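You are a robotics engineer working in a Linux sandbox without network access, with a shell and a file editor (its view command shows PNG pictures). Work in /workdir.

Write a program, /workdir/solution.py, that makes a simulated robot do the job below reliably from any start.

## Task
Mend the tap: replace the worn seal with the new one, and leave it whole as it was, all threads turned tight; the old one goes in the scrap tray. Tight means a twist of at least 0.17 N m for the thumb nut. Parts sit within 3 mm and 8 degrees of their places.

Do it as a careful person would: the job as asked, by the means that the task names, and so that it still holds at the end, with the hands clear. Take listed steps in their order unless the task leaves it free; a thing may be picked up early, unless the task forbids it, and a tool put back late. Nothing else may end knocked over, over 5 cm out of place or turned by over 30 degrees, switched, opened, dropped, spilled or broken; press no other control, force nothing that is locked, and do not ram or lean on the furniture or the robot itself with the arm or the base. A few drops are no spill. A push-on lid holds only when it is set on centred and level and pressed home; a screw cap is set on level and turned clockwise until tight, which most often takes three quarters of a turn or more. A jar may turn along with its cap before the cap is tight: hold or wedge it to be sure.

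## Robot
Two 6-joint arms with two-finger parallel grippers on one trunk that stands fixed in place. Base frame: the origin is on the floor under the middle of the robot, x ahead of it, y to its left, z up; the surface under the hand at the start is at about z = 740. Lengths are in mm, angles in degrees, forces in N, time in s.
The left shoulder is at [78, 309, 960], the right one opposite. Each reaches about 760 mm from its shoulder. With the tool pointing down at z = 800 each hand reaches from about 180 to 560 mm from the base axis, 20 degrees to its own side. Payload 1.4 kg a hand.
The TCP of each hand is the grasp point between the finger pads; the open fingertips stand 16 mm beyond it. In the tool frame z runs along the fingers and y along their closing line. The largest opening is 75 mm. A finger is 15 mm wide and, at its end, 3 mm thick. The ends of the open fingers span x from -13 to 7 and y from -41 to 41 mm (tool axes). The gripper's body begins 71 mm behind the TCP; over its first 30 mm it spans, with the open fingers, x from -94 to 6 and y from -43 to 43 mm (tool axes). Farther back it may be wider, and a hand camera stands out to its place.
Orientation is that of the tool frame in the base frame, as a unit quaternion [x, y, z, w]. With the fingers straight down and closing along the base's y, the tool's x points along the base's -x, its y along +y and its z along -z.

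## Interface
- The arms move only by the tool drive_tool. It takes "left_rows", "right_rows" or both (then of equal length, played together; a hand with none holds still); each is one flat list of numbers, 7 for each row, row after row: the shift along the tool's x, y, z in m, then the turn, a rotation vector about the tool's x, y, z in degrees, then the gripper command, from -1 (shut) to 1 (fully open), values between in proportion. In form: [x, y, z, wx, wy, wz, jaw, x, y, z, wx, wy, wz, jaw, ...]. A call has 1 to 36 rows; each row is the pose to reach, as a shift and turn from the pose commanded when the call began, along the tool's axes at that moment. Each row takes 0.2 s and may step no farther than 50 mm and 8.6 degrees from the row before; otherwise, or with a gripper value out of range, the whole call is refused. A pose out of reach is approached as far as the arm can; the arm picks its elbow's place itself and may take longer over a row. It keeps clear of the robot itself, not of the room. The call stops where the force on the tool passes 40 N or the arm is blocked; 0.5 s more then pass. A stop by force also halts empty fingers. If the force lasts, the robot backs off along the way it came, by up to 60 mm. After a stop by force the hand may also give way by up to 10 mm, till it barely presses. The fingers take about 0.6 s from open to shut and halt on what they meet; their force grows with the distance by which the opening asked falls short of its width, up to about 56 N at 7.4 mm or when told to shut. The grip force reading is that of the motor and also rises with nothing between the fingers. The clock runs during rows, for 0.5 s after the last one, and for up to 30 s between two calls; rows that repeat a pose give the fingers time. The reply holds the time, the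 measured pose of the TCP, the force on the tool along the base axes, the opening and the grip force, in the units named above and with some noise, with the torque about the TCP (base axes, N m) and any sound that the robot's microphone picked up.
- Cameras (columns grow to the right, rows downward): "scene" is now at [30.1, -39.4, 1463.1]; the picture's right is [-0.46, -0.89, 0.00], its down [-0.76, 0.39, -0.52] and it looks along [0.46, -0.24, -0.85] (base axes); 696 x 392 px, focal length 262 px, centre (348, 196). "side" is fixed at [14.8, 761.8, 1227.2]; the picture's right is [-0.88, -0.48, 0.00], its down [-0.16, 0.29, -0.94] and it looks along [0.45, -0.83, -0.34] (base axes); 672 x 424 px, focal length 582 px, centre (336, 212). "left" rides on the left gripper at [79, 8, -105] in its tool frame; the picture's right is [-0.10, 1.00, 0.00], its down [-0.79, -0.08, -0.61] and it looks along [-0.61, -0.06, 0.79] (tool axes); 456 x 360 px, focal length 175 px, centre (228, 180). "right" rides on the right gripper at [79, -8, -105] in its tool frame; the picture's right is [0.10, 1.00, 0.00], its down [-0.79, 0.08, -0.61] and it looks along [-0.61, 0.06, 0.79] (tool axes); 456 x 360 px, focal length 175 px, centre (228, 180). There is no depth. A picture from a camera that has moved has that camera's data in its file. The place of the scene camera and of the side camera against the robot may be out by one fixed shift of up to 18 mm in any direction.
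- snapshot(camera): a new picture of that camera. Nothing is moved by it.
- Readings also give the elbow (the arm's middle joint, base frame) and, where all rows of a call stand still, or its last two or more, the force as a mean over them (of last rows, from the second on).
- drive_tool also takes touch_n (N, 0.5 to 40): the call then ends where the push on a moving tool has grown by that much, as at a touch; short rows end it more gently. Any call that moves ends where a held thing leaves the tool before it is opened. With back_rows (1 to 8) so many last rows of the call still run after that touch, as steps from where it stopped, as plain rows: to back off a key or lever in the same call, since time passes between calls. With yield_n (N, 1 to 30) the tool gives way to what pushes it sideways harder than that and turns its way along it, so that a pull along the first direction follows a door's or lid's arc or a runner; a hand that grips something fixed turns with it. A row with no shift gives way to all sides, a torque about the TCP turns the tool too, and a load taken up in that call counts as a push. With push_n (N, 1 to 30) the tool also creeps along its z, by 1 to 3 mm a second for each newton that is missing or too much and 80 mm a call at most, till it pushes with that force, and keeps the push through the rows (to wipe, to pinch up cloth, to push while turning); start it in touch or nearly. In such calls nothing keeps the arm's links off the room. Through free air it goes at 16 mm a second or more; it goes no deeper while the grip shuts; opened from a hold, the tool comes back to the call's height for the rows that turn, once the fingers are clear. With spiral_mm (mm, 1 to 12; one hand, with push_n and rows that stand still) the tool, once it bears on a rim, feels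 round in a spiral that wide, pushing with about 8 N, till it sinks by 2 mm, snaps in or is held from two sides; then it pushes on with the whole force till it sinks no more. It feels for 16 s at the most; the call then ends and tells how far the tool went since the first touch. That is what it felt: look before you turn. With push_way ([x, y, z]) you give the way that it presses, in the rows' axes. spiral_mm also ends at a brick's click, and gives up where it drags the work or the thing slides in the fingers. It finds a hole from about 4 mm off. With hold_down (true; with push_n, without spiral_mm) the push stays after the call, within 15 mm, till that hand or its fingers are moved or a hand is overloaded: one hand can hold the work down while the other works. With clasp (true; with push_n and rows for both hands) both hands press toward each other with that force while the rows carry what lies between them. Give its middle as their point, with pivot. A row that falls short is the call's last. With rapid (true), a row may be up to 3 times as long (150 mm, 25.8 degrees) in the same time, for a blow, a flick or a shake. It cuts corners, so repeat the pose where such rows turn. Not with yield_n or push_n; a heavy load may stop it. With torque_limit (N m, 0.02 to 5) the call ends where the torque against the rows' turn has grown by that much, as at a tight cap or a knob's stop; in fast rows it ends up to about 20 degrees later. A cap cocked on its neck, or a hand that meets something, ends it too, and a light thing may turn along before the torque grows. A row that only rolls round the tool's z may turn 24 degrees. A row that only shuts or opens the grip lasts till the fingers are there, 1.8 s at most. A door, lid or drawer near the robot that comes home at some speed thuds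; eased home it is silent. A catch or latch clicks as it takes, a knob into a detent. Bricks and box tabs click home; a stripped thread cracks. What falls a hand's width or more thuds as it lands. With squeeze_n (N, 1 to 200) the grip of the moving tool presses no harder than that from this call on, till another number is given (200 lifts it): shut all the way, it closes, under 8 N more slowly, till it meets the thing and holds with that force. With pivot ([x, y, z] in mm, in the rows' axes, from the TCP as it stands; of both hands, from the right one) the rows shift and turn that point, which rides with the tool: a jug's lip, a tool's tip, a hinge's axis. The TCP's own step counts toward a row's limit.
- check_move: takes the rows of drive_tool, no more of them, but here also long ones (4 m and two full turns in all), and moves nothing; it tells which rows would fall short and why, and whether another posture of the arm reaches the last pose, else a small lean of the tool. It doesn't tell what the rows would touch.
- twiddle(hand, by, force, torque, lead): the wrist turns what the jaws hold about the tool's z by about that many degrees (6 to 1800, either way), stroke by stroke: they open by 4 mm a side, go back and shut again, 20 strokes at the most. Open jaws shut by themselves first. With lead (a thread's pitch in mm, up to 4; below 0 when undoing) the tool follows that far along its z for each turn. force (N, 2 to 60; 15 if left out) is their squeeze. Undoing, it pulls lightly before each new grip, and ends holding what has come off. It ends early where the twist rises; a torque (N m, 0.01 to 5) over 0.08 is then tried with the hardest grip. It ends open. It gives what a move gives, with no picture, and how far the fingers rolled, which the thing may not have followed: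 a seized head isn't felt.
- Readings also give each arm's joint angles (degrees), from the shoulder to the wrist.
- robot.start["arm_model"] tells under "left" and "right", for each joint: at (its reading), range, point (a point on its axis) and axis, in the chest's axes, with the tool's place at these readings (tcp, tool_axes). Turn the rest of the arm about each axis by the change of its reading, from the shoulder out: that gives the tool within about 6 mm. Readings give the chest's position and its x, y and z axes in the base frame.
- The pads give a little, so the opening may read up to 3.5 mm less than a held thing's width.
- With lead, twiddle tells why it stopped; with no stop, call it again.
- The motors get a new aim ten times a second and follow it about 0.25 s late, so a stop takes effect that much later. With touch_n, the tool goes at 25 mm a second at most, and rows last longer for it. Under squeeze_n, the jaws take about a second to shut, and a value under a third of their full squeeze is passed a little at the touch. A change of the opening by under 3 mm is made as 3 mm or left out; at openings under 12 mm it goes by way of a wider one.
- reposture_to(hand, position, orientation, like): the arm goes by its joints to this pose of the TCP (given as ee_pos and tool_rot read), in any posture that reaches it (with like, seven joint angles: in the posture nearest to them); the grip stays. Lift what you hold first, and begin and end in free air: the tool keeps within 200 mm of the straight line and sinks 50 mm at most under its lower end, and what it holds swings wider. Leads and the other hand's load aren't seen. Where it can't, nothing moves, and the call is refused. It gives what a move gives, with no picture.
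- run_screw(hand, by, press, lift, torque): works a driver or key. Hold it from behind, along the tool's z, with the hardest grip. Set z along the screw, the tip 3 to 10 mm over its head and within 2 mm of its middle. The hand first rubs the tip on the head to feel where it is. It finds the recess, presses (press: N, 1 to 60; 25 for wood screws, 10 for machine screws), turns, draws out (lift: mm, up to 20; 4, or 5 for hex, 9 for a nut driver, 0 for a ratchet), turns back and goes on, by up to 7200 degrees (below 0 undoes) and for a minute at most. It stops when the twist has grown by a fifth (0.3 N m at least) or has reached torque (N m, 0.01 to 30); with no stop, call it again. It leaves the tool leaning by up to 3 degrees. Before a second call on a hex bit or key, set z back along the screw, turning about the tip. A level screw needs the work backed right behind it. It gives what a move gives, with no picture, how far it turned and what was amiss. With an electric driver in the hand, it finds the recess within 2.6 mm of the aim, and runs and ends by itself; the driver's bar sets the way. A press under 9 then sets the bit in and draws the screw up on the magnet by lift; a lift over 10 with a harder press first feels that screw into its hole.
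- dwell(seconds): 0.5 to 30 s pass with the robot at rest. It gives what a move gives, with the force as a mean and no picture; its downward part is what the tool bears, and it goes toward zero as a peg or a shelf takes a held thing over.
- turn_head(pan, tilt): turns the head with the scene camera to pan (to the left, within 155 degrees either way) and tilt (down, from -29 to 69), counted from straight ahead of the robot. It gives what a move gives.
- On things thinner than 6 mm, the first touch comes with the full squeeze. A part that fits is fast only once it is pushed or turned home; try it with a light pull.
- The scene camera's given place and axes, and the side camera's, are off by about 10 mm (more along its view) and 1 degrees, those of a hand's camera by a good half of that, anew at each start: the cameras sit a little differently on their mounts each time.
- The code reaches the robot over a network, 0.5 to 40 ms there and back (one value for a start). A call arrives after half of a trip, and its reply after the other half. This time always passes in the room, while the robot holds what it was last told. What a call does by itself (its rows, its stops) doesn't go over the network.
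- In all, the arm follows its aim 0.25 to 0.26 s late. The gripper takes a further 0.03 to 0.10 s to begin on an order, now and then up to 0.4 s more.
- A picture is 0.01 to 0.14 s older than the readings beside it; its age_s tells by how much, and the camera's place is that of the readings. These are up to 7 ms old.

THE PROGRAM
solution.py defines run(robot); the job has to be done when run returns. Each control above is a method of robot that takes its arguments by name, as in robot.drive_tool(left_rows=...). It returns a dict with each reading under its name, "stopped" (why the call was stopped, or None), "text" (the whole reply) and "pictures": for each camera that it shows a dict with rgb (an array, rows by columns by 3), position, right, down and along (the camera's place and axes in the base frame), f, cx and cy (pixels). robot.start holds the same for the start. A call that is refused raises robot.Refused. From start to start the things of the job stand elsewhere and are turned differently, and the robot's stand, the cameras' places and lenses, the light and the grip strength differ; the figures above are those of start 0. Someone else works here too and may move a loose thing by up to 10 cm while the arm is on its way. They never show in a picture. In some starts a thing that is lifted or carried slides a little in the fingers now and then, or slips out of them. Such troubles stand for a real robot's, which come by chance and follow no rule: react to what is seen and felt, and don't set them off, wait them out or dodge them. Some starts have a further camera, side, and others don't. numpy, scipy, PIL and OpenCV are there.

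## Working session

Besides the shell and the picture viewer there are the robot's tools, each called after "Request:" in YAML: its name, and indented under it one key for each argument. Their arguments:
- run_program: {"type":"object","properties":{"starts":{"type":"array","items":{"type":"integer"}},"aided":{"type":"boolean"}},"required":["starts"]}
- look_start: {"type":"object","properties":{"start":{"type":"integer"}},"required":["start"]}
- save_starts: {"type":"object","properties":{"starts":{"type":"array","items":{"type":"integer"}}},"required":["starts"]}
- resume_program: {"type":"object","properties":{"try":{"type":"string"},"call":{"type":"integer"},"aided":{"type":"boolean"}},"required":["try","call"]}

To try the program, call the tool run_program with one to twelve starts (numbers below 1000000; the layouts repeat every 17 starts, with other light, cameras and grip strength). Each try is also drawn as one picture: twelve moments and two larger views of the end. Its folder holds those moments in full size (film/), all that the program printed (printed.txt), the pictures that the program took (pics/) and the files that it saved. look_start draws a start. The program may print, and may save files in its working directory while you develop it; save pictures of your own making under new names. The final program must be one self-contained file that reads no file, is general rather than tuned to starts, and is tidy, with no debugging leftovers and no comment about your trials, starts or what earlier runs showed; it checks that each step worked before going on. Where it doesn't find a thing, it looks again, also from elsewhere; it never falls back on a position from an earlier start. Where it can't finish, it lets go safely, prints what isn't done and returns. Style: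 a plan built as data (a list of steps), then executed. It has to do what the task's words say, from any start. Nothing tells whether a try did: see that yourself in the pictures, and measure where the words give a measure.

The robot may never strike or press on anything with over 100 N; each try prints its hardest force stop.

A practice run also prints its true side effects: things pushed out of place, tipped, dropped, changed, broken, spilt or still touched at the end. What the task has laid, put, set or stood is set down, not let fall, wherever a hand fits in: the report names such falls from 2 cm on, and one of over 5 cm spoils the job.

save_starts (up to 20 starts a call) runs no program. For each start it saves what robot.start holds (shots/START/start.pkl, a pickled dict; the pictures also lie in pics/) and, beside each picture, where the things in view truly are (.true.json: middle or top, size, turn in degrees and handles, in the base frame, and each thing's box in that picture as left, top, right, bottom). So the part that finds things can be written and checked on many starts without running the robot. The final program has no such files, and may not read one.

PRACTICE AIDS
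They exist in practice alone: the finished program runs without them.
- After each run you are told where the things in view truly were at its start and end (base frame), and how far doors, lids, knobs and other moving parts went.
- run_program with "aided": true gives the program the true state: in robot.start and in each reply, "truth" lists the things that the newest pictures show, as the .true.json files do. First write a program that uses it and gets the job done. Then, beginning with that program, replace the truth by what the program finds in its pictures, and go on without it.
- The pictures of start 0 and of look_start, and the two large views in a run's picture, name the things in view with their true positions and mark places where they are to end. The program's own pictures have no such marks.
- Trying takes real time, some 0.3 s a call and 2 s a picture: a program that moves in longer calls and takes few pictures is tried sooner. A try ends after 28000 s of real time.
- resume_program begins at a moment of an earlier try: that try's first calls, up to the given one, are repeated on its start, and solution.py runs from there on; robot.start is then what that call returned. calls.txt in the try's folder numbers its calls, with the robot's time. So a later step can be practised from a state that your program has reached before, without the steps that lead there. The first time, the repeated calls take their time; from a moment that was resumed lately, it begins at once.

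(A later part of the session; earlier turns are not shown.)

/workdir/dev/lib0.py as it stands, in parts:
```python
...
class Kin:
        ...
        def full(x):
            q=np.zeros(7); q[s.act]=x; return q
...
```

View /workdir/pics/m.png

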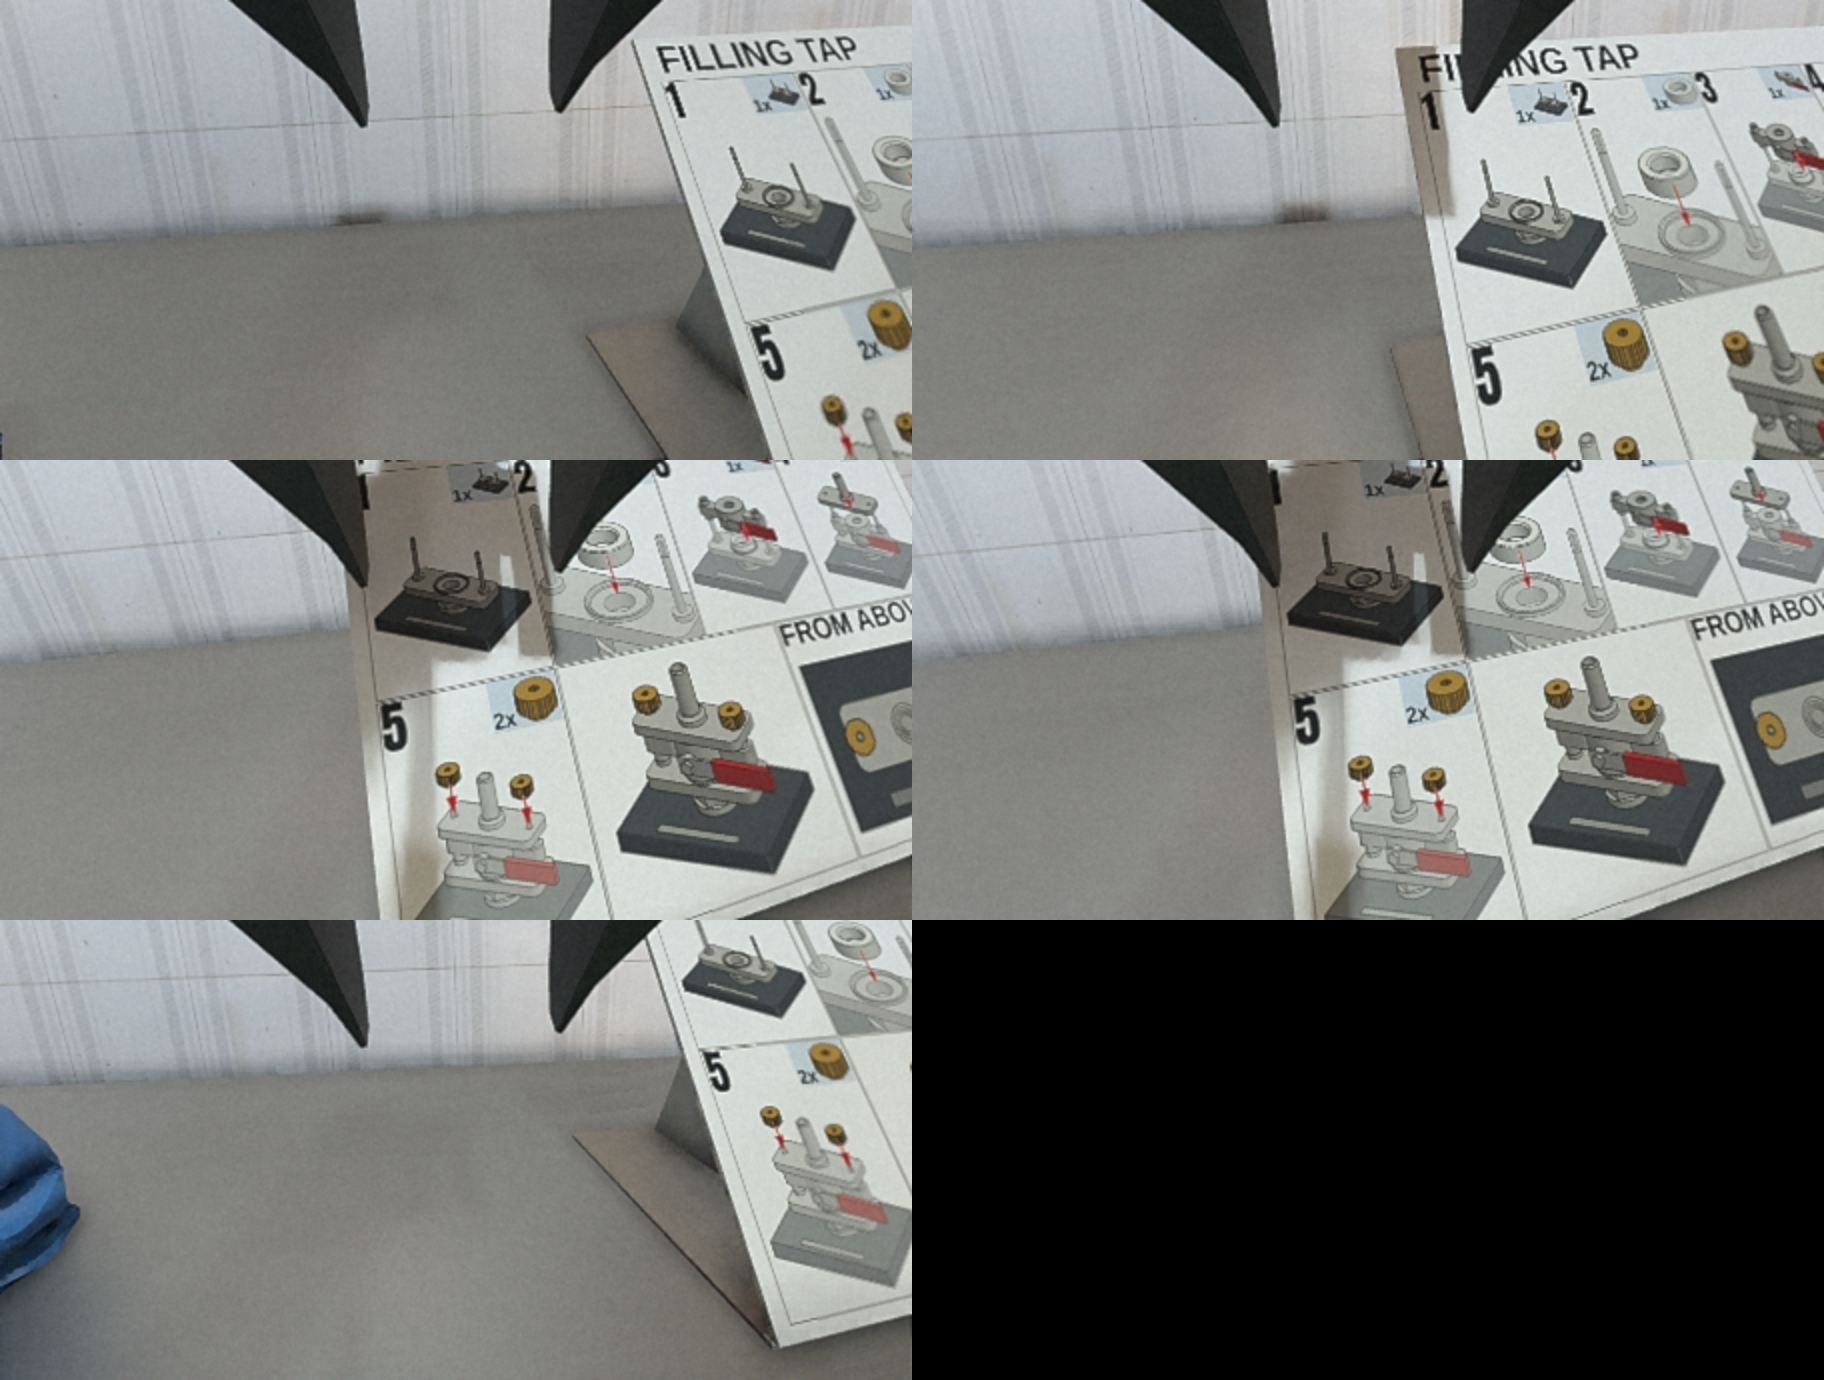

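```bash
cd /workdir; python3 - <<'EOF'
import glob
from PIL import Image
F=sorted(glob.glob('/workdir/runs/003_start16/pics/*_left.png'))[6:17]
F=[F[i] for i in (0,2,5,6,7,8,9,10)]
M=Image.new('RGB',(1560,1400))
W,H=260,200
M=Image.new('RGB',(W*2*4,H*2*2))
for k,f in enumerate(F):
    M.paste(Image.open(f).crop((98,20,98+W,20+H)).rotate(180).resize((W*2,H*2),Image.BICUBIC),((k%4)*W*2,(k//4)*H*2))
M.save('/workdir/pics/m.png')
EOF
```

```text
(no output)
```

View /workdir/pics/m.png

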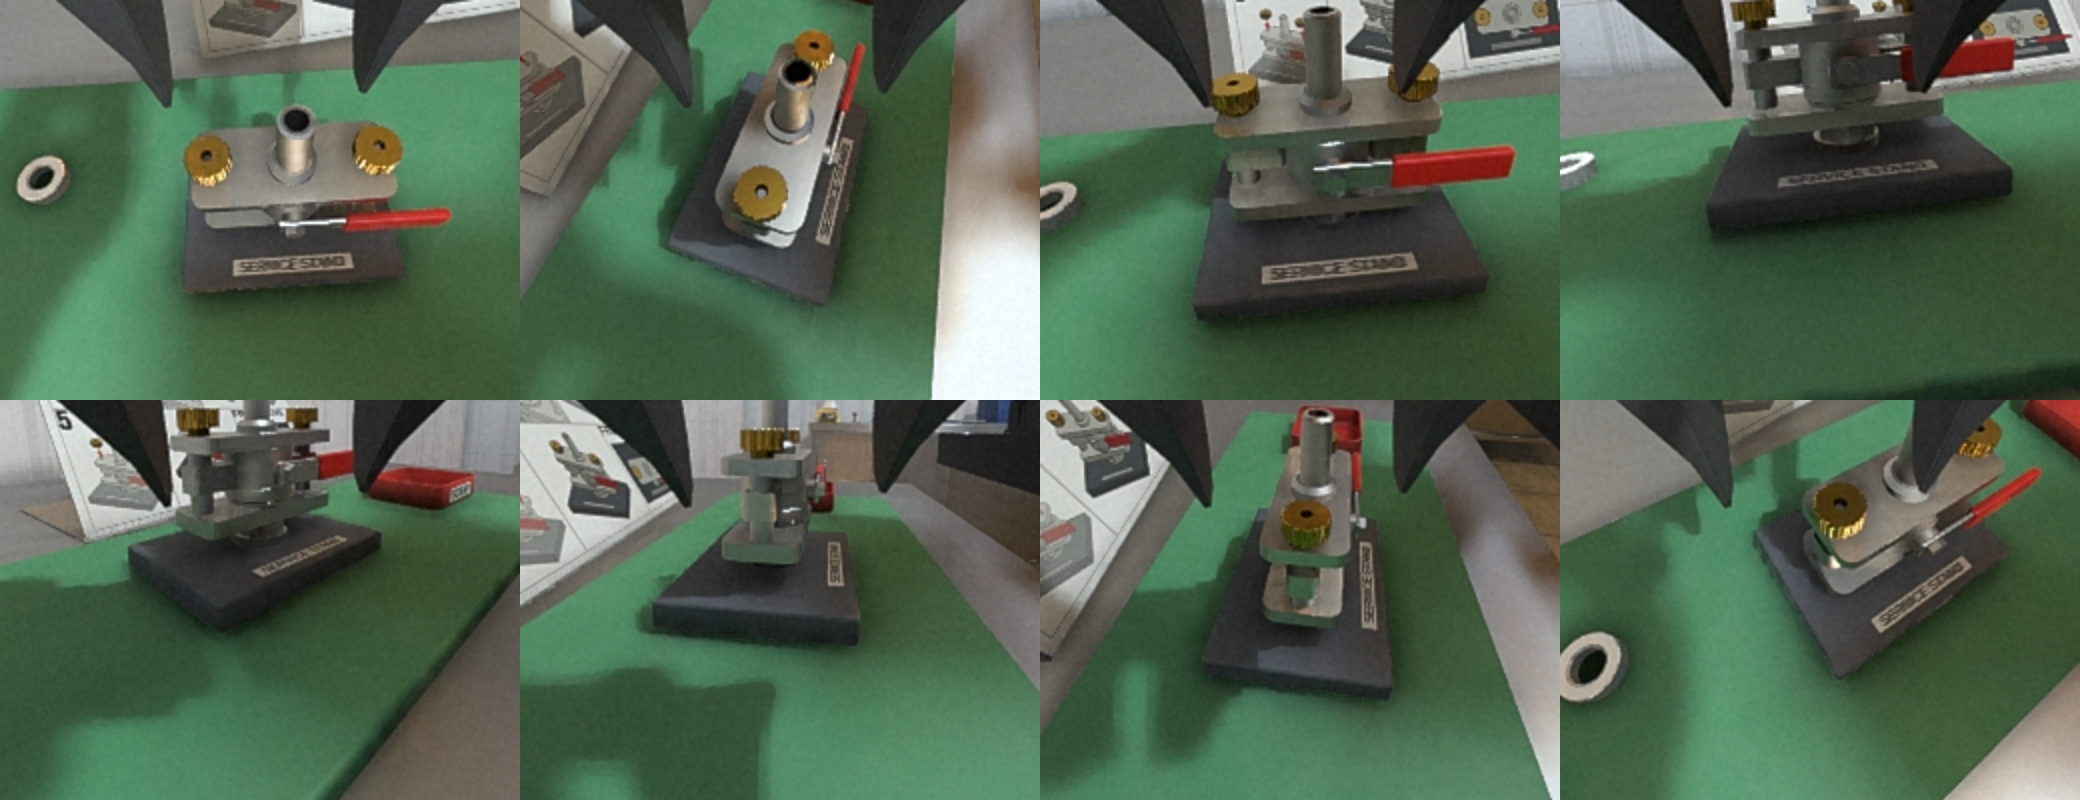

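```bash
cd /workdir; P=runs/003_start16/pics; python3 - <<'EOF'
from PIL import Image
P='/workdir/runs/003_start16/pics/'
M=Image.new('RGB',(1368,1080))
for k,f in enumerate(['081','085','090']):
    M.paste(Image.open(P+f+'_left.png'),(k*456,0))
M.paste(Image.open(P+'031_left.png').crop((120,60,348,180)).rotate(180).resize((1368,720),Image.BICUBIC),(0,360))
M.save('/workdir/pics/m.png')
EOF
```

```text
(no output)
```

View /workdir/pics/m.png

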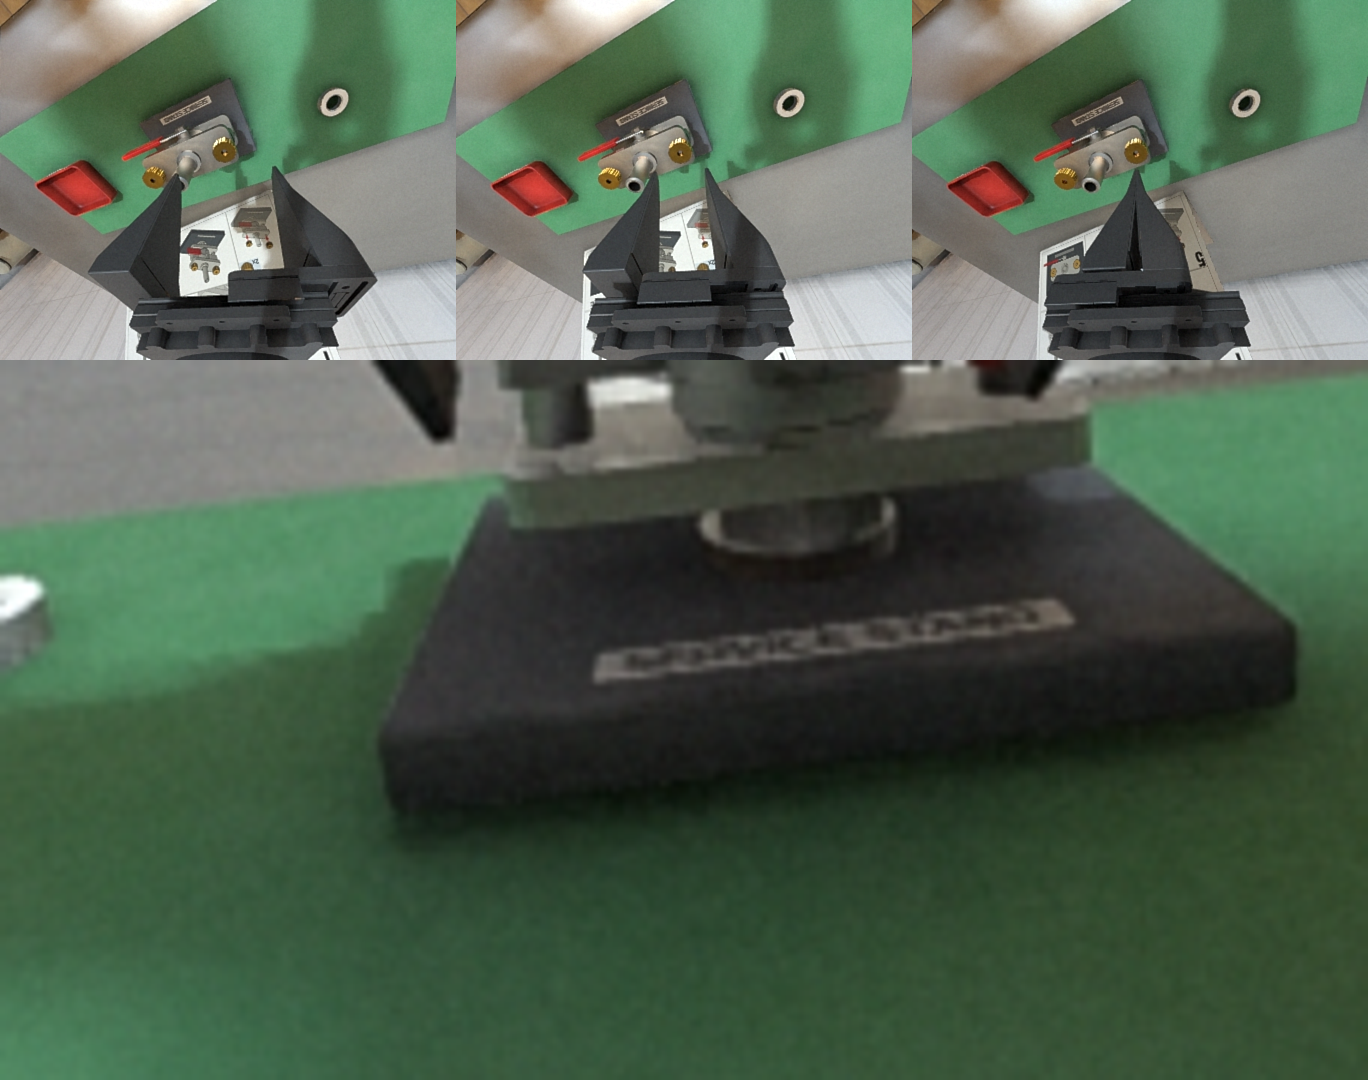

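```bash
cd /workdir; cat > dev/geo.py <<'EOF'
import numpy as np, cv2
from scipy.spatial.transform import Rotation as Rot
from scipy.optimize import least_squares
from scipy.ndimage import map_coordinates, gaussian_filter1d
np.set_printoptions(suppress=True, linewidth=200, precision=2)

def pose(p=(0, 0, 0), R=None):
    T = np.eye(4); T[:3, 3] = p
    if R is not None: T[:3, :3] = R
    return T
def inv(T): return pose(-T[:3, :3].T @ T[:3, 3], T[:3, :3].T)
def apply(T, P): return np.asarray(P, float) @ T[:3, :3].T + T[:3, 3]
def rot(v): return cv2.Rodrigues(np.radians(np.asarray(v, float)))[0]
def rotvec(R): return Rot.from_matrix(R[:3, :3]).as_rotvec(degrees=True)
def nudge(T, d, about=None):
    """T shifted by d[:3] and turned by d[3:] about a point, all in the outer frame."""
    about = T[:3, 3] if about is None else about
    R = rot(d[3:])
    return pose(R @ (T[:3, 3] - about) + about + d[:3], R @ T[:3, :3])
def gap(A, B): return np.r_[A[:3, 3] - B[:3, 3], rotvec(A[:3, :3] @ B[:3, :3].T)]

def oblong(hx, hy, r=0.0, at=(0, 0), n=5):
    if r == 0: return np.array([(hx, hy), (-hx, hy), (-hx, -hy), (hx, -hy)], float) + at
    pts = []
    for k, (sx, sy) in enumerate(((1, 1), (-1, 1), (-1, -1), (1, -1))):
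        a = np.radians(90 * k + np.linspace(0, 90, n))
        pts.append(np.c_[sx * (hx - r) + r * np.cos(a), sy * (hy - r) + r * np.sin(a)])
    return np.vstack(pts) + at
def disc(r, at=(0, 0), n=36):
    a = np.arange(n) * 2 * np.pi / n
    return np.c_[np.cos(a), np.sin(a)] * r * (1 + 0.5 * (1 / np.cos(np.pi / n) - 1)) + at

class Solid:
    """A convex prism or frustum. cue names what its outline looks like, crease what its inner edges look like."""
    def __init__(s, outline, z0, z1, cue=None, crease=None, top=None, T=None, step=3.0, foot=True, weight=1.0, name=''):
        s.cue, s.crease, s.weight, s.name = cue, crease, weight, name
        n = len(outline)
        lo = np.c_[outline, np.full(n, z0)]
        hi = np.c_[outline if top is None else top, np.full(n, z1)]
        nxt = np.roll(np.arange(n), -1)
        side = np.cross(lo[nxt] - lo, hi - lo); side /= np.linalg.norm(side, axis=1)[:, None]
        N = np.vstack([side, (0, 0, 1), (0, 0, -1)]); on = np.vstack([lo, hi[0], lo[0]])
        edges = [(hi[i], hi[nxt[i]], i, n) for i in range(n)]
        if foot: edges += [(lo[i], lo[nxt[i]], i, n + 1) for i in range(n)]
        if z1 - z0 > 3: edges += [(lo[i], hi[i], i - 1 if i else n - 1, i) for i in range(n)]
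        P, D, F = [], [], []
        for a, b, f, g in edges:
            length = np.linalg.norm(b - a); k = max(1, int(round(length / step)))
            P.append(a + (b - a) * ((np.arange(k) + 0.5) / k)[:, None]); D += [(b - a) / length] * k; F += [(f, g)] * k
        s.P, s.D, s.F = np.vstack(P), np.array(D), np.array(F)
        s.corners = np.vstack([lo, hi])
        if T is not None:
            s.P, s.corners, on = apply(T, s.P), apply(T, s.corners), apply(T, on)
            s.D, N = s.D @ T[:3, :3].T, N @ T[:3, :3].T
        s.N, s.d = N, (N * on).sum(1)
        s.sharp = (N[s.F[:, 0]] * N[s.F[:, 1]]).sum(1) < 0.6
        s.mid = s.corners.mean(0)
        s.radius = np.linalg.norm(s.corners - s.mid, axis=1).max()
    def hides(s, eye, P, margin=0.3):
        """Which of the points P lie behind this solid as seen from eye (all in the solid's frame)."""
        out = np.zeros(len(P), bool)
        V = P - eye
        U = V / np.linalg.norm(V, axis=1)[:, None]
        near = np.linalg.norm(np.cross(U, s.mid - eye), axis=1) < s.radius + 3
        den = V[near] @ s.N.T
        num = s.d - margin - s.N @ eye
        with np.errstate(divide='ignore', invalid='ignore'):
            t = num / den
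        t0 = np.where(den < 0, t, -np.inf).max(1); t1 = np.where(den > 0, t, np.inf).min(1)
        out[near] = (t0 < t1) & (t0 < 1) & (t1 > 0)
        return out

class Picture:
    def __init__(s, pic):
        s.rgb = np.asarray(pic['rgb'])
        s.f, s.c = float(pic['f']), np.array([pic['cx'], pic['cy']], float) - 0.5
        R = np.column_stack([pic['right'], pic['down'], pic['along']])
        s.read = pose(pic['position'], Rot.from_matrix(R).as_matrix())
        s.img = s.rgb.astype(np.float32)
        s.h, s.w = s.rgb.shape[:2]
        s.blind = np.zeros((s.h, s.w), bool)
    def project(s, P):
        return s.f * P[..., :2] / np.maximum(P[..., 2:], 1e-3) + s.c
    def ray(s, uv):
        uv = np.asarray(uv, float)
        return np.concatenate([(uv - s.c) / s.f, np.ones(uv.shape[:-1] + (1,))], -1)
    def inside(s, uv, m=0):
        return (uv[:, 0] > m) & (uv[:, 0] < s.w - 1 - m) & (uv[:, 1] > m) & (uv[:, 1] < s.h - 1 - m)
    def sample(s, uv):
        return cv2.remap(s.img, uv[..., 0].astype(np.float32), uv[..., 1].astype(np.float32), cv2.INTER_CUBIC, borderMode=cv2.BORDER_REPLICATE)

CUES = {'green': (-0.5, 1, -0.5), 'on green': (0.5, -1, 0.5), 'red': (1, -0.7, -0.3), 'brass': (0.8, 0.1, -0.9), 'light': (0.4, 0.3, 0.3), 'dark': (-0.4, -0.3, -0.3)}

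def outline(pic, solids, T, others=()):
    """Visible edge points of a part whose pose in the camera frame is T; others: (solids, pose) that may hide it."""
    eye = inv(T)[:3, 3]
    P, D, O, cue, W, who = [], [], [], [], [], []
    for s in solids:
        if s.cue is None: continue
        front = s.N @ eye - s.d > 0
        a, b = front[s.F[:, 0]], front[s.F[:, 1]]
        for m, c in ((a != b, s.cue), (a & b & s.sharp, s.crease)):
            if c is None or not m.any(): continue
            P.append(s.P[m]); D.append(s.D[m]); O.append(np.tile(s.mid, (m.sum(), 1))); cue += [c] * m.sum(); W += [s.weight] * m.sum(); who += [s.name] * m.sum()
    P, D, O, cue, W, who = np.vstack(P), np.vstack(D), np.vstack(O), np.array(cue), np.array(W), np.array(who)
    C = apply(T, P); uv = pic.project(C)
    ok = (C[:, 2] > 25) & pic.inside(uv, 3)
    ok[ok] = ~pic.blind[np.rint(uv[ok, 1]).astype(int), np.rint(uv[ok, 0]).astype(int)]
    for group, G in [(solids, T)] + list(others):
        Gi = inv(G)
        for s in group:
            ok[ok] = ~s.hides(Gi[:3, 3], apply(Gi, C[ok]))
    P, D, O, cue, W, C, uv, who = P[ok], D[ok], O[ok], cue[ok], W[ok], C[ok], uv[ok], who[ok]
    plane = np.cross(C, D @ T[:3, :3].T)
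    plane *= -np.sign((plane * apply(T, O)).sum(1))[:, None]
    nrm = plane[:, :2] / np.maximum(np.linalg.norm(plane[:, :2], axis=1), 1e-9)[:, None]
    return dict(P=P, uv=uv, n=nrm, cue=cue, w=W, who=who)

def strengths(pic, e, reach):
    """Edge strength along each point's normal, at half-pixel steps."""
    t = np.arange(-reach - 2, reach + 2.01, 0.5)
    tang = e['n'][:, ::-1] * (1, -1)
    line = e['uv'][:, None] + e['n'][:, None] * t[None, :, None]
    prof = sum(pic.sample(line + k * tang[:, None]) for k in (-1, 0, 1)) / 3
    g = -gaussian_filter1d(prof, 1.3, axis=1, order=1) * 2
    level = np.sqrt(np.maximum(prof.mean((1, 2)), 25) / 100)[:, None]
    S = np.linalg.norm(g, axis=2) / 1.7
    for c, v in CUES.items():
        m = e['cue'] == c
        S[m] = g[m] @ v
    return t[3:-3], (S / level)[:, 3:-3]

def seek(pic, e, reach):
    t, S = strengths(pic, e, reach)
    peak = (S[:, 1:-1] >= S[:, :-2]) & (S[:, 1:-1] > S[:, 2:]) & (S[:, 1:-1] > 2.0)
    score = np.where(peak, np.sqrt(np.maximum(S[:, 1:-1], 0)) * np.exp(-0.5 * (t[1:-1] / (0.8 * reach)) ** 2), 0)
    k = score.argmax(1) + 1; i = np.arange(len(k))
    a, b, c = S[i, k - 1], S[i, k], S[i, k + 1]
    off = t[k] + 0.25 * (a - c) / np.minimum(a - 2 * b + c, -1e-6)
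    found = score.max(1) > 0
    return np.where(found, off, 0), np.where(found, np.minimum(b / 8, 1), 0)
EOF
cat > dev/t1.py <<'EOF'
import pickle,sys
from geo import *
from PIL import Image
def model(h=14,lx=-38,lhx=7,lhy=38,f0=38,f1=47,fr=8,bx=55,by=75,br=1.0,tb=4,tr=8):
    return [Solid(oblong(130,350),-12,0,'green',step=10,name='board'),
      Solid(oblong(bx,by),0,h,'on green',name='base'),
      Solid(oblong(lhx,lhy,at=(lx,0)),h,h+0.2,'light','light',name='label',foot=False),
      Solid(oblong(23,56,fr),f0,f1,'any','any',name='low'),
      Solid(oblong(23,56,fr),84,93,'any','any',name='flange'),
      Solid(disc(23),50,84),
      Solid(disc(10),93,143,'any','any',name='nozzle',foot=False),
      Solid(disc(12.5,(0,46)),93,109,'brass',name='nut'),Solid(disc(12.5,(0,-46)),93,109,'brass',name='nut'),
      Solid(oblong(3,50,at=(-30,-40)),57,77),
      Solid(oblong(45-tb,55-tb,tr,at=(0,-265)),0,28,'red',top=oblong(45,55,tr,at=(0,-265)),name='tray')]
def draw(pic,es,scale=3,crop=None):
    im=cv2.resize(pic.rgb,None,fx=scale,fy=scale,interpolation=cv2.INTER_CUBIC)
    for e,col in zip(es,[(255,0,255),(0,255,255),(255,255,0),(255,128,0)]*3):
        for u in e['uv']:
            x,y=np.rint((u+.5)*scale-.5).astype(int); im[max(y,0):y+2,max(x,0):x+2]=col
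    if crop: im=im[crop[1]*scale:crop[3]*scale,crop[0]*scale:crop[2]*scale]
    return im[::-1,::-1]
def grid(ims,cols,out='/workdir/pics/m.png'):
    ims=list(ims)
    while len(ims)%cols: ims.append(np.zeros_like(ims[0]))
    Image.fromarray(np.vstack([np.hstack(ims[i:i+cols]) for i in range(0,len(ims),cols)])).save(out)
if __name__=='__main__':
    log=pickle.load(open('../runs/003_start16/log.pkl','rb'))
    S=pose((422,100,752)); M=model()
    ims=[]
    for tag,cam,r in [l for l in log if l[0]=='tap'][::2]:
        pic=Picture(r['pictures'][cam])
        ims.append(draw(pic,[outline(pic,M,inv(pic.read)@S)],2,(60,0,400,230)))
    grid(ims,2)
EOF
cd dev; python3 t1.py
```

```text
(no output)
```

View /workdir/pics/m.png

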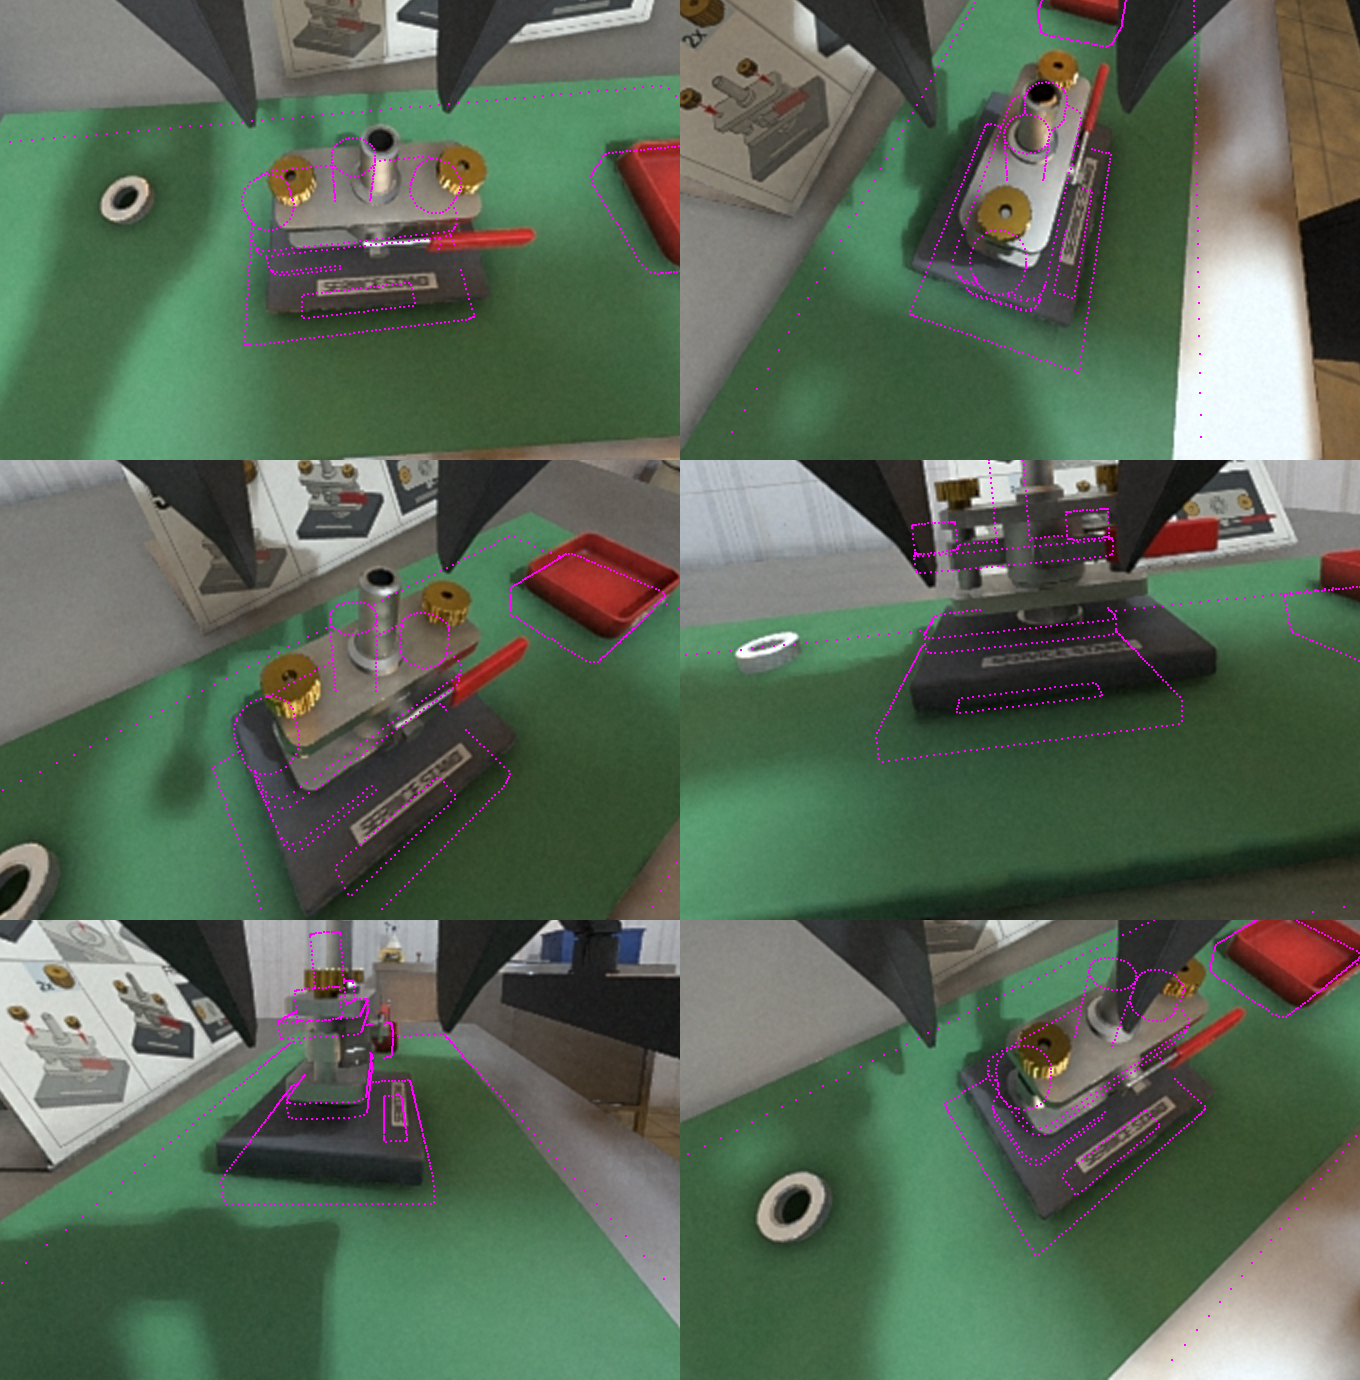

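```bash
cd /workdir/dev; cat >> geo.py <<'EOF'

def jacobian(pic, C, n, about):
    """How far each edge point moves along its normal for a nudge (mm, degrees) about a point."""
    g = np.c_[n, -(n * C[:, :2]).sum(1) / C[:, 2]] * (pic.f / C[:, 2:])
    return np.c_[g, np.radians(np.cross(C - about, g))]

def fit(pic, solids, T, reaches, spread, others=(), about=None, prior=None):
    """Pose of a part in the camera frame from its edges; spread (mm, degrees) tells how far it may be from the prior."""
    prior = T if prior is None else prior
    about = np.zeros(3) if about is None else about
    K = np.diag(1 / np.repeat(spread, 3) ** 2) if np.size(spread) == 2 else spread
    for reach in reaches:
        e = outline(pic, solids, T, others)
        if reach > 5:
            e = {k: v[e['cue'] != 'any'] for k, v in e.items()}
        if len(e['P']) < 8: return T, dict(score=0, n=0, H=K)
        off, w = seek(pic, e, reach)
        goal = e['uv'] + e['n'] * off[:, None]
        for scale in (0.5 * reach, 0.3 * reach, 0.2 * reach, 0.2 * reach):
            C = apply(T, e['P']); mid = apply(T, about)
            r = ((goal - pic.project(C)) * e['n']).sum(1)
            J = jacobian(pic, C, e['n'], mid)
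            ww = 0.25 * w * e['w'] / (1 + (r / scale) ** 2) ** 2 / scale ** 2
            H = J.T @ (J * ww[:, None]) + K
            back = np.r_[apply(prior, about) - mid, rotvec(prior[:3, :3] @ T[:3, :3].T)]
            T = nudge(T, np.linalg.solve(H, J.T @ (ww * r) + K @ back), mid)
    good = (w > 0.3) & (np.abs(r) < 0.8)
    return T, dict(score=good.mean(), n=len(r), H=H, e=e, r=r, w=w, goal=goal)
EOF
cat > t2.py <<'EOF'
from t1 import *
def blind(pic,cam):
    m=np.zeros((pic.h,pic.w),np.uint8)
    for poly in ([(175,168),(186,168),(186,290),(80,290),(84,262)],[(268,161),(281,161),(380,262),(380,290),(278,290)],[(80,262),(380,262),(380,360),(80,360)]):
        cv2.fillPoly(m,[np.array(poly)],1)
    pic.blind=m>0
log=pickle.load(open('../runs/003_start16/log.pkl','rb'))
S=pose((422,100,752)); M=model()
pics=[];Ts=[]
for tag,cam,r in [l for l in log if l[0]=='tap'][:11]:
    pic=Picture(r['pictures'][cam]); blind(pic,cam)
    T0=inv(pic.read)@S
    T,q=fit(pic,M,T0,[30,24,16,10,6,4,3,2,2],(15,5),about=np.array([0,0,80.]))
    print(gap(S@inv(T),pic.read),q['score'],q['n'])
    pics.append(pic);Ts.append(T)
pickle.dump((pics,Ts),open('v1.pkl','wb'))
grid([draw(p,[outline(p,M,T)],3,(110,20,350,200)) for p,T in list(zip(pics,Ts))[::2]],2)
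EOF
python3 t2.py
```

```text
[4.72 7.02 0.4  1.09 3.9  2.57] 0.6776978417266187 695
[4.31 7.82 1.33 1.72 3.93 2.75] 0.6855600539811066 741
[ 4.03 12.65 -4.42  1.95  3.28  2.75] 0.7492447129909365 662
[ 5.52  0.76 -2.61  0.94  4.19  2.52] 0.6623376623376623 616
[ 2.08  8.39 -3.03  1.4   4.44  2.45] 0.6922024623803009 731
[ 4.13  7.42 -7.3   1.15  4.06  2.19] 0.6086286594761171 649
[  1.94   5.88 -12.53   1.67   3.23   2.89] 0.571875 640
[ -3.86   6.49 -12.71   0.19   4.26   1.77] 0.6256410256410256 780
[  0.07  -0.18 -11.13  -0.97   5.16   1.74] 0.5888738127544098 737
[ 1.79 10.93 -5.8   1.    4.55  2.51] 0.7110481586402266 706
[3.25 7.88 1.88 1.07 4.01 2.7 ] 0.6895043731778425 686
```

View /workdir/pics/m.png

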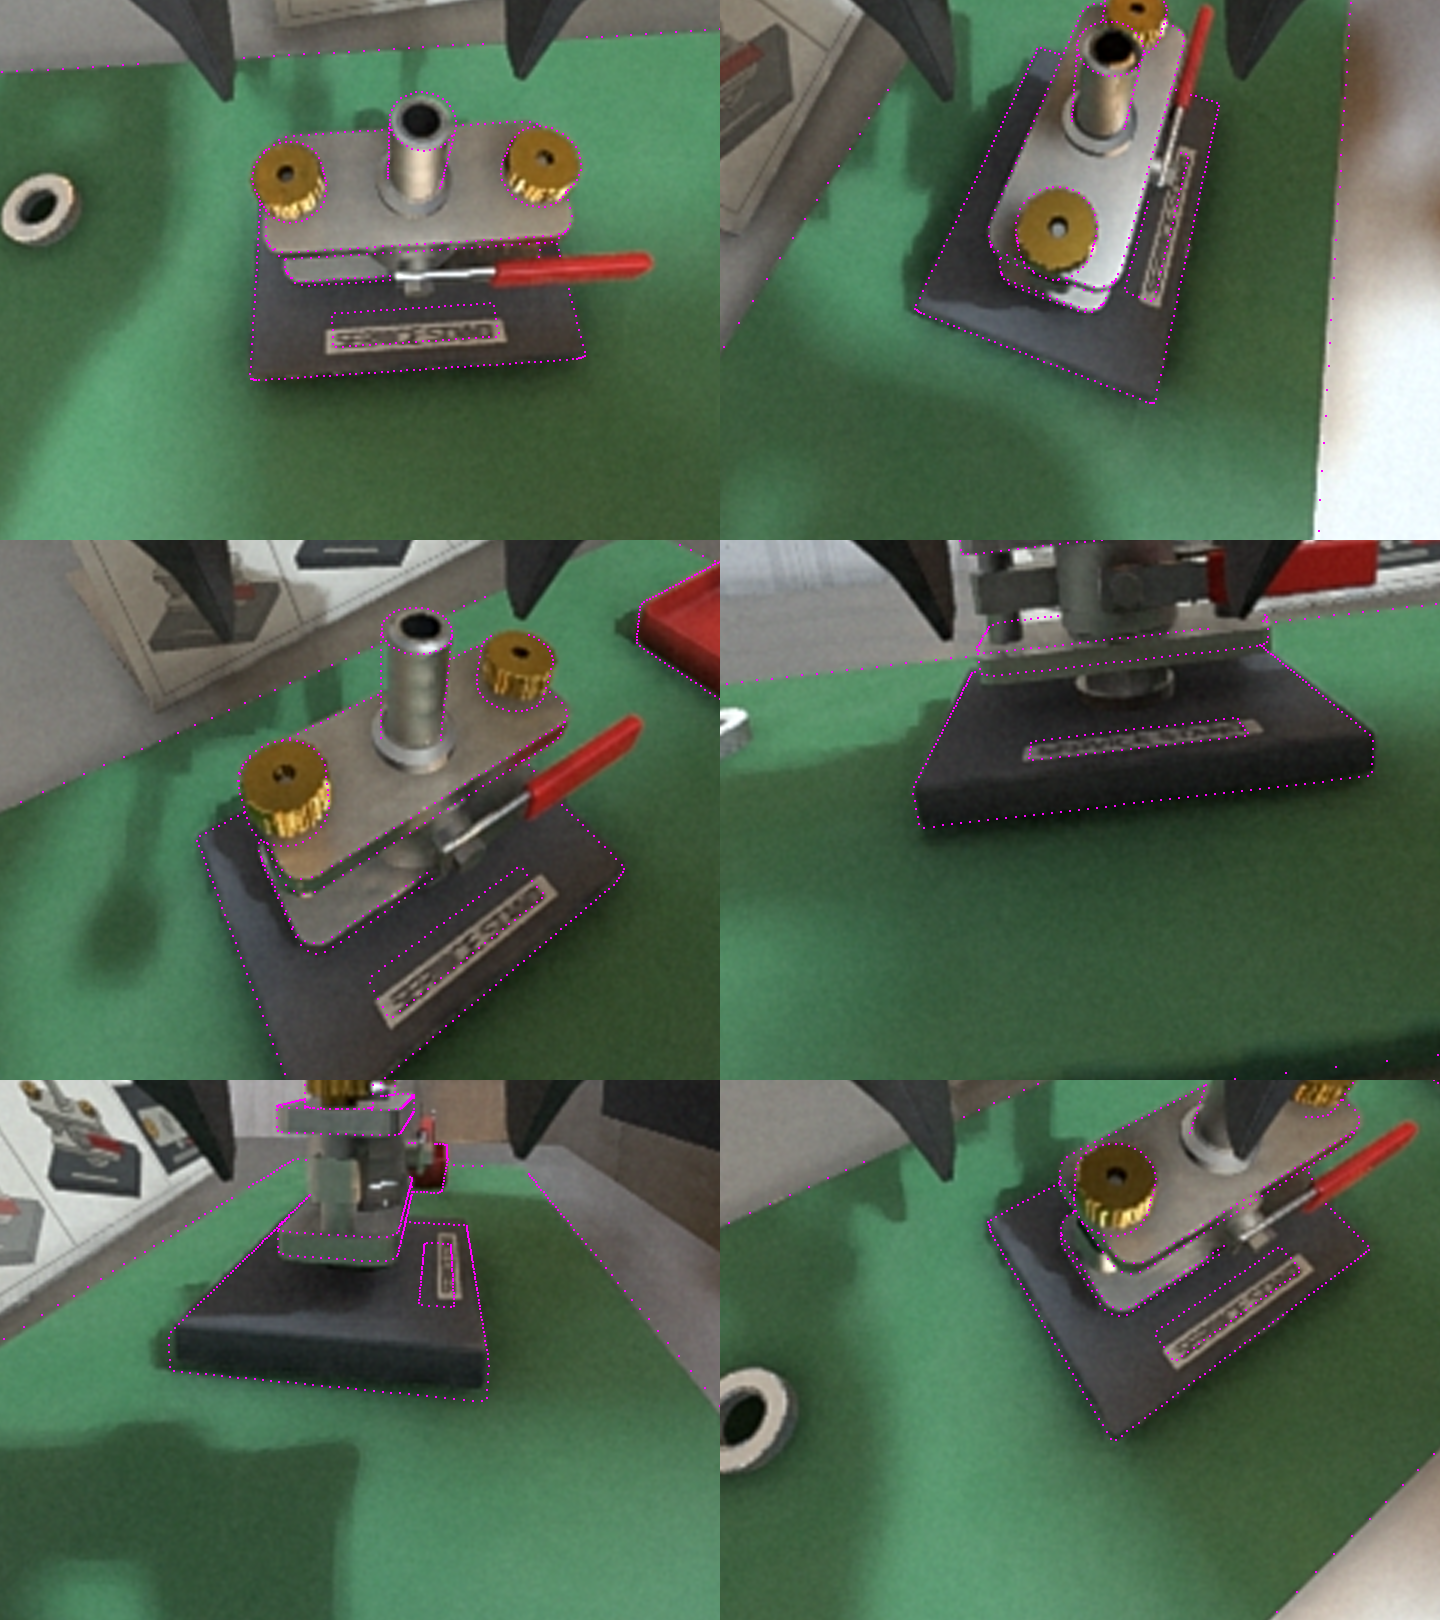

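```bash
cd /workdir/dev; cat > bundle.py <<'EOF'
from geo import *
def bundle(make, par, free, views, reaches=(3,2,2,1.5,1.5), verbose=True, cam=False, pose_spread=(20,10)):
    """make(par)-> dict name->solids. views: list of dict(pic, parts={name:T}, tie={name:(other,Trel)}) ; poses of names in 'parts' are free."""
    par=dict(par)
    for reach in reaches:
        M=make(par); Ms=[make({**par,k:par[k]+1e-3}) for k in free]
        nf=len(free)+(4 if cam else 0)
        Hs=np.eye(nf)*0.3; gs=np.zeros(nf); blocks=[]; allr={}
        for v in views:
            pic=v['pic']
            for name,T in v['parts'].items():
                others=[(M[n],G) for n,G in v['parts'].items() if n!=name]
                e=outline(pic,M[name],T,others)
                if len(e['P'])<5: continue
                off,w=seek(pic,e,reach)
                allP=np.vstack([s.P for s in M[name]])
                from scipy.spatial import cKDTree
                idx=cKDTree(allP).query(e['P'])[1]
                C=apply(T,e['P']); mid=C.mean(0)
                J=jacobian(pic,C,e['n'],mid)
                Jp=np.zeros((len(C),nf))
                for k,Mk in enumerate(Ms):
                    Pk=np.vstack([s.P for s in Mk[name]])
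                    if len(Pk)!=len(allP):
                        dP=np.zeros_like(e['P']); print('count changed',free[k])
                    else: dP=(Pk[idx]-allP[idx])/1e-3
                    Jp[:,k]=(J[:,:3]*(dP@T[:3,:3].T)).sum(1)
                if cam:
                    x=C[:,:2]/C[:,2:]
                    Jp[:,-4:-2]=e['n']; Jp[:,-2]=(x*e['n']).sum(1); Jp[:,-1]=(x*(x**2).sum(1)[:,None]*e['n']).sum(1)
                ww=w*e['w']/(1+(off/(0.35*reach))**2)**2*4
                K=np.diag(1/np.repeat(pose_spread,3)**2.)
                A=J.T@(J*ww[:,None])+K; B=J.T@(Jp*ww[:,None]); a=J.T@(ww*off)
                Hs+=Jp.T@(Jp*ww[:,None])-B.T@np.linalg.solve(A,B); gs+=Jp.T@(ww*off)-B.T@np.linalg.solve(A,a)
                blocks.append((v,name,A,B,a,mid))
                for who in set(e['who']):
                    m=(e['who']==who); allr.setdefault(name+'.'+who,[]).append(np.c_[off[m],w[m]])
        d=np.linalg.solve(Hs,gs)
        if cam: dc=d[-4:].copy()
        for k,x in zip(free,d): par[k]+=x
        if cam: d[-4:]=0
        for v,name,A,B,a,mid in blocks:
            v['parts'][name]=nudge(v['parts'][name],np.linalg.solve(A,a-B@d),mid)
    if verbose:
        sd=np.sqrt(np.diag(np.linalg.inv(Hs)))
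        print(', '.join(f'{k}={par[k]:.2f}({s:.2f})' for k,s in zip(free,sd)))
        if cam: print('cam dcx,dcy,df,k1px',dc,sd[-4:])
        for k,a in sorted(allr.items()):
            a=np.vstack(a); m=a[:,1]>0.3
            if m.any(): print(f'  {k}: n={len(a)} found={m.mean():.2f} med={np.median(a[m,0]):.2f} mad={np.median(np.abs(a[m,0])):.2f}')
    return par
EOF
cat > t3.py <<'EOF'
from t1 import *
from bundle import bundle
def make(p):
    g=type('o',(),p)
    return {'w':[Solid(oblong(130,350),-12,0,'green',step=10.01,name='board'),
      Solid(oblong(g.bx,g.by,g.br,n=3),g.b0,g.h,'on green',name='base',step=3.01),
      Solid(oblong(g.lhx,g.lhy,at=(g.lx,0)),g.lz,g.lz+0.05,'light','light',name='label',foot=False,step=3.01),
      Solid(oblong(g.fx,g.fy,g.fr),g.f0,g.f1,'any','any',name='low',step=3.01),
      Solid(oblong(g.fx,g.fy,g.fr),g.g0,g.g1,'any','any',name='flange',step=3.01),
      Solid(disc(20),50,84),Solid(oblong(8,54),58,76),
      Solid(disc(g.cr),93,g.cz,'any','any',name='collar',foot=False,step=3.01),
      Solid(disc(g.nr),g.cz,g.nz,'any',name='nozzle',foot=False,step=3.01),
      Solid(disc(g.ur,(0,46)),g.u0,g.u1,'brass',name='nut',step=3.01),Solid(disc(g.ur,(0,-46)),g.u0,g.u1,'brass',name='nut',step=3.01),
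      Solid(oblong(g.vt,(g.v1-g.v0)/2,at=(g.vx,(g.v0+g.v1)/2)),g.vz0,g.vz1,'red',name='lever',step=3.01),
      Solid(oblong(1.5,20,at=(-28,-12)),60,74),Solid(oblong(8,7,at=(-27,0)),60,74),
      Solid(oblong(g.tx-g.tb,g.ty-g.tb,g.tr,at=(0,-265)),0,g.tz,'red',top=oblong(g.tx,g.ty,g.tr,at=(0,-265)),name='tray',step=3.01)]}
par=dict(bx=55,by=75,br=2,b0=0,h=14,lhx=6,lhy=40,lx=-43,lz=14,fx=23,fy=56,fr=8,f0=36,f1=45,g0=84,g1=93,cr=12,cz=97,nr=9,nz=143,ur=12.5,u0=93,u1=109,vt=2,vx=-28,v0=-88,v1=-32,vz0=58,vz1=76,tx=45,ty=55,tb=3,tr=10,tz=28)
if __name__=='__main__':
    pics,Ts=pickle.load(open('v1.pkl','rb'))
    views=[dict(pic=p,parts={'w':T}) for p,T in zip(pics,Ts)]
    par=bundle(make,par,list(par),views,(4,3,3,2,2,2,1.5,1.5,1.5),cam=True)
    S=pose((422,100,752))
    for v in views: print(gap(S@inv(v['parts']['w']),v['pic'].read))
    M=make(par)['w']
    grid([draw(v['pic'],[outline(v['pic'],M,v['parts']['w'])],3,(110,20,350,200)) for v in views[5:9]],2)
EOF
python3 t3.py
```

```text
bx=55.27(0.05), by=75.28(0.07), br=3.58(0.22), b0=4.04(0.15), h=17.06(0.13), lhx=4.99(0.03), lhy=40.42(0.09), lx=-43.12(0.05), lz=19.12(0.13), fx=23.19(0.03), fy=56.14(0.06), fr=8.31(0.16), f0=37.09(0.12), f1=47.16(0.11), g0=85.58(0.11), g1=94.37(0.10), cr=13.87(0.05), cz=99.28(0.12), nr=8.87(0.04), nz=142.06(0.18), ur=11.83(0.04), u0=97.51(0.27), u1=110.05(0.12), vt=2.82(0.04), vx=-29.55(0.05), v0=-86.71(0.17), v1=-29.26(0.20), vz0=61.96(0.16), vz1=77.87(0.16), tx=45.77(0.07), ty=53.77(0.19), tb=4.64(0.17), tr=9.07(0.39), tz=28.47(0.13)
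cam dcx,dcy,df,k1px [-0.57 -1.37 -0.58  0.1 ] [0.16 0.26 0.26 0.1 ]
  w.base: n=1404 found=0.98 med=-0.04 mad=0.21
  w.board: n=963 found=0.98 med=-0.12 mad=0.15
  w.collar: n=312 found=0.96 med=0.03 mad=0.22
  w.flange: n=1303 found=0.97 med=0.02 mad=0.16
  w.label: n=651 found=1.00 med=0.02 mad=0.09
  w.lever: n=454 found=0.97 med=0.02 mad=0.13
  w.low: n=825 found=0.97 med=0.04 mad=0.20
  w.nozzle: n=470 found=0.95 med=0.11 mad=0.42
  w.nut: n=778 found=0.86 med=0.02 mad=0.31
  w.tray: n=1051 found=0.97 med=-0.04 mad=0.24
[5.29 6.45 1.35 1.06 4.08 2.71]
[4.07 8.36 1.87 1.64 3.92 2.86]
[ 5.51 12.41 -2.42  2.08  3.71  2.86]
[ 5.8   1.58 -1.28  0.73  4.36  2.37]
[ 3.07  9.   -2.82  1.33  4.62  2.42]
[ 3.95  8.65 -4.64  1.03  4.41  2.12]
[ 5.8  10.77 -8.35  1.41  4.09  1.66]
[ 0.36  5.81 -8.24  0.38  5.21  1.33]
[-0.53  1.94 -8.04 -0.57  5.13  1.77]
[ 1.68 10.13 -5.74  0.91  4.49  2.51]
[3.58 7.73 2.27 1.09 4.08 2.77]
```

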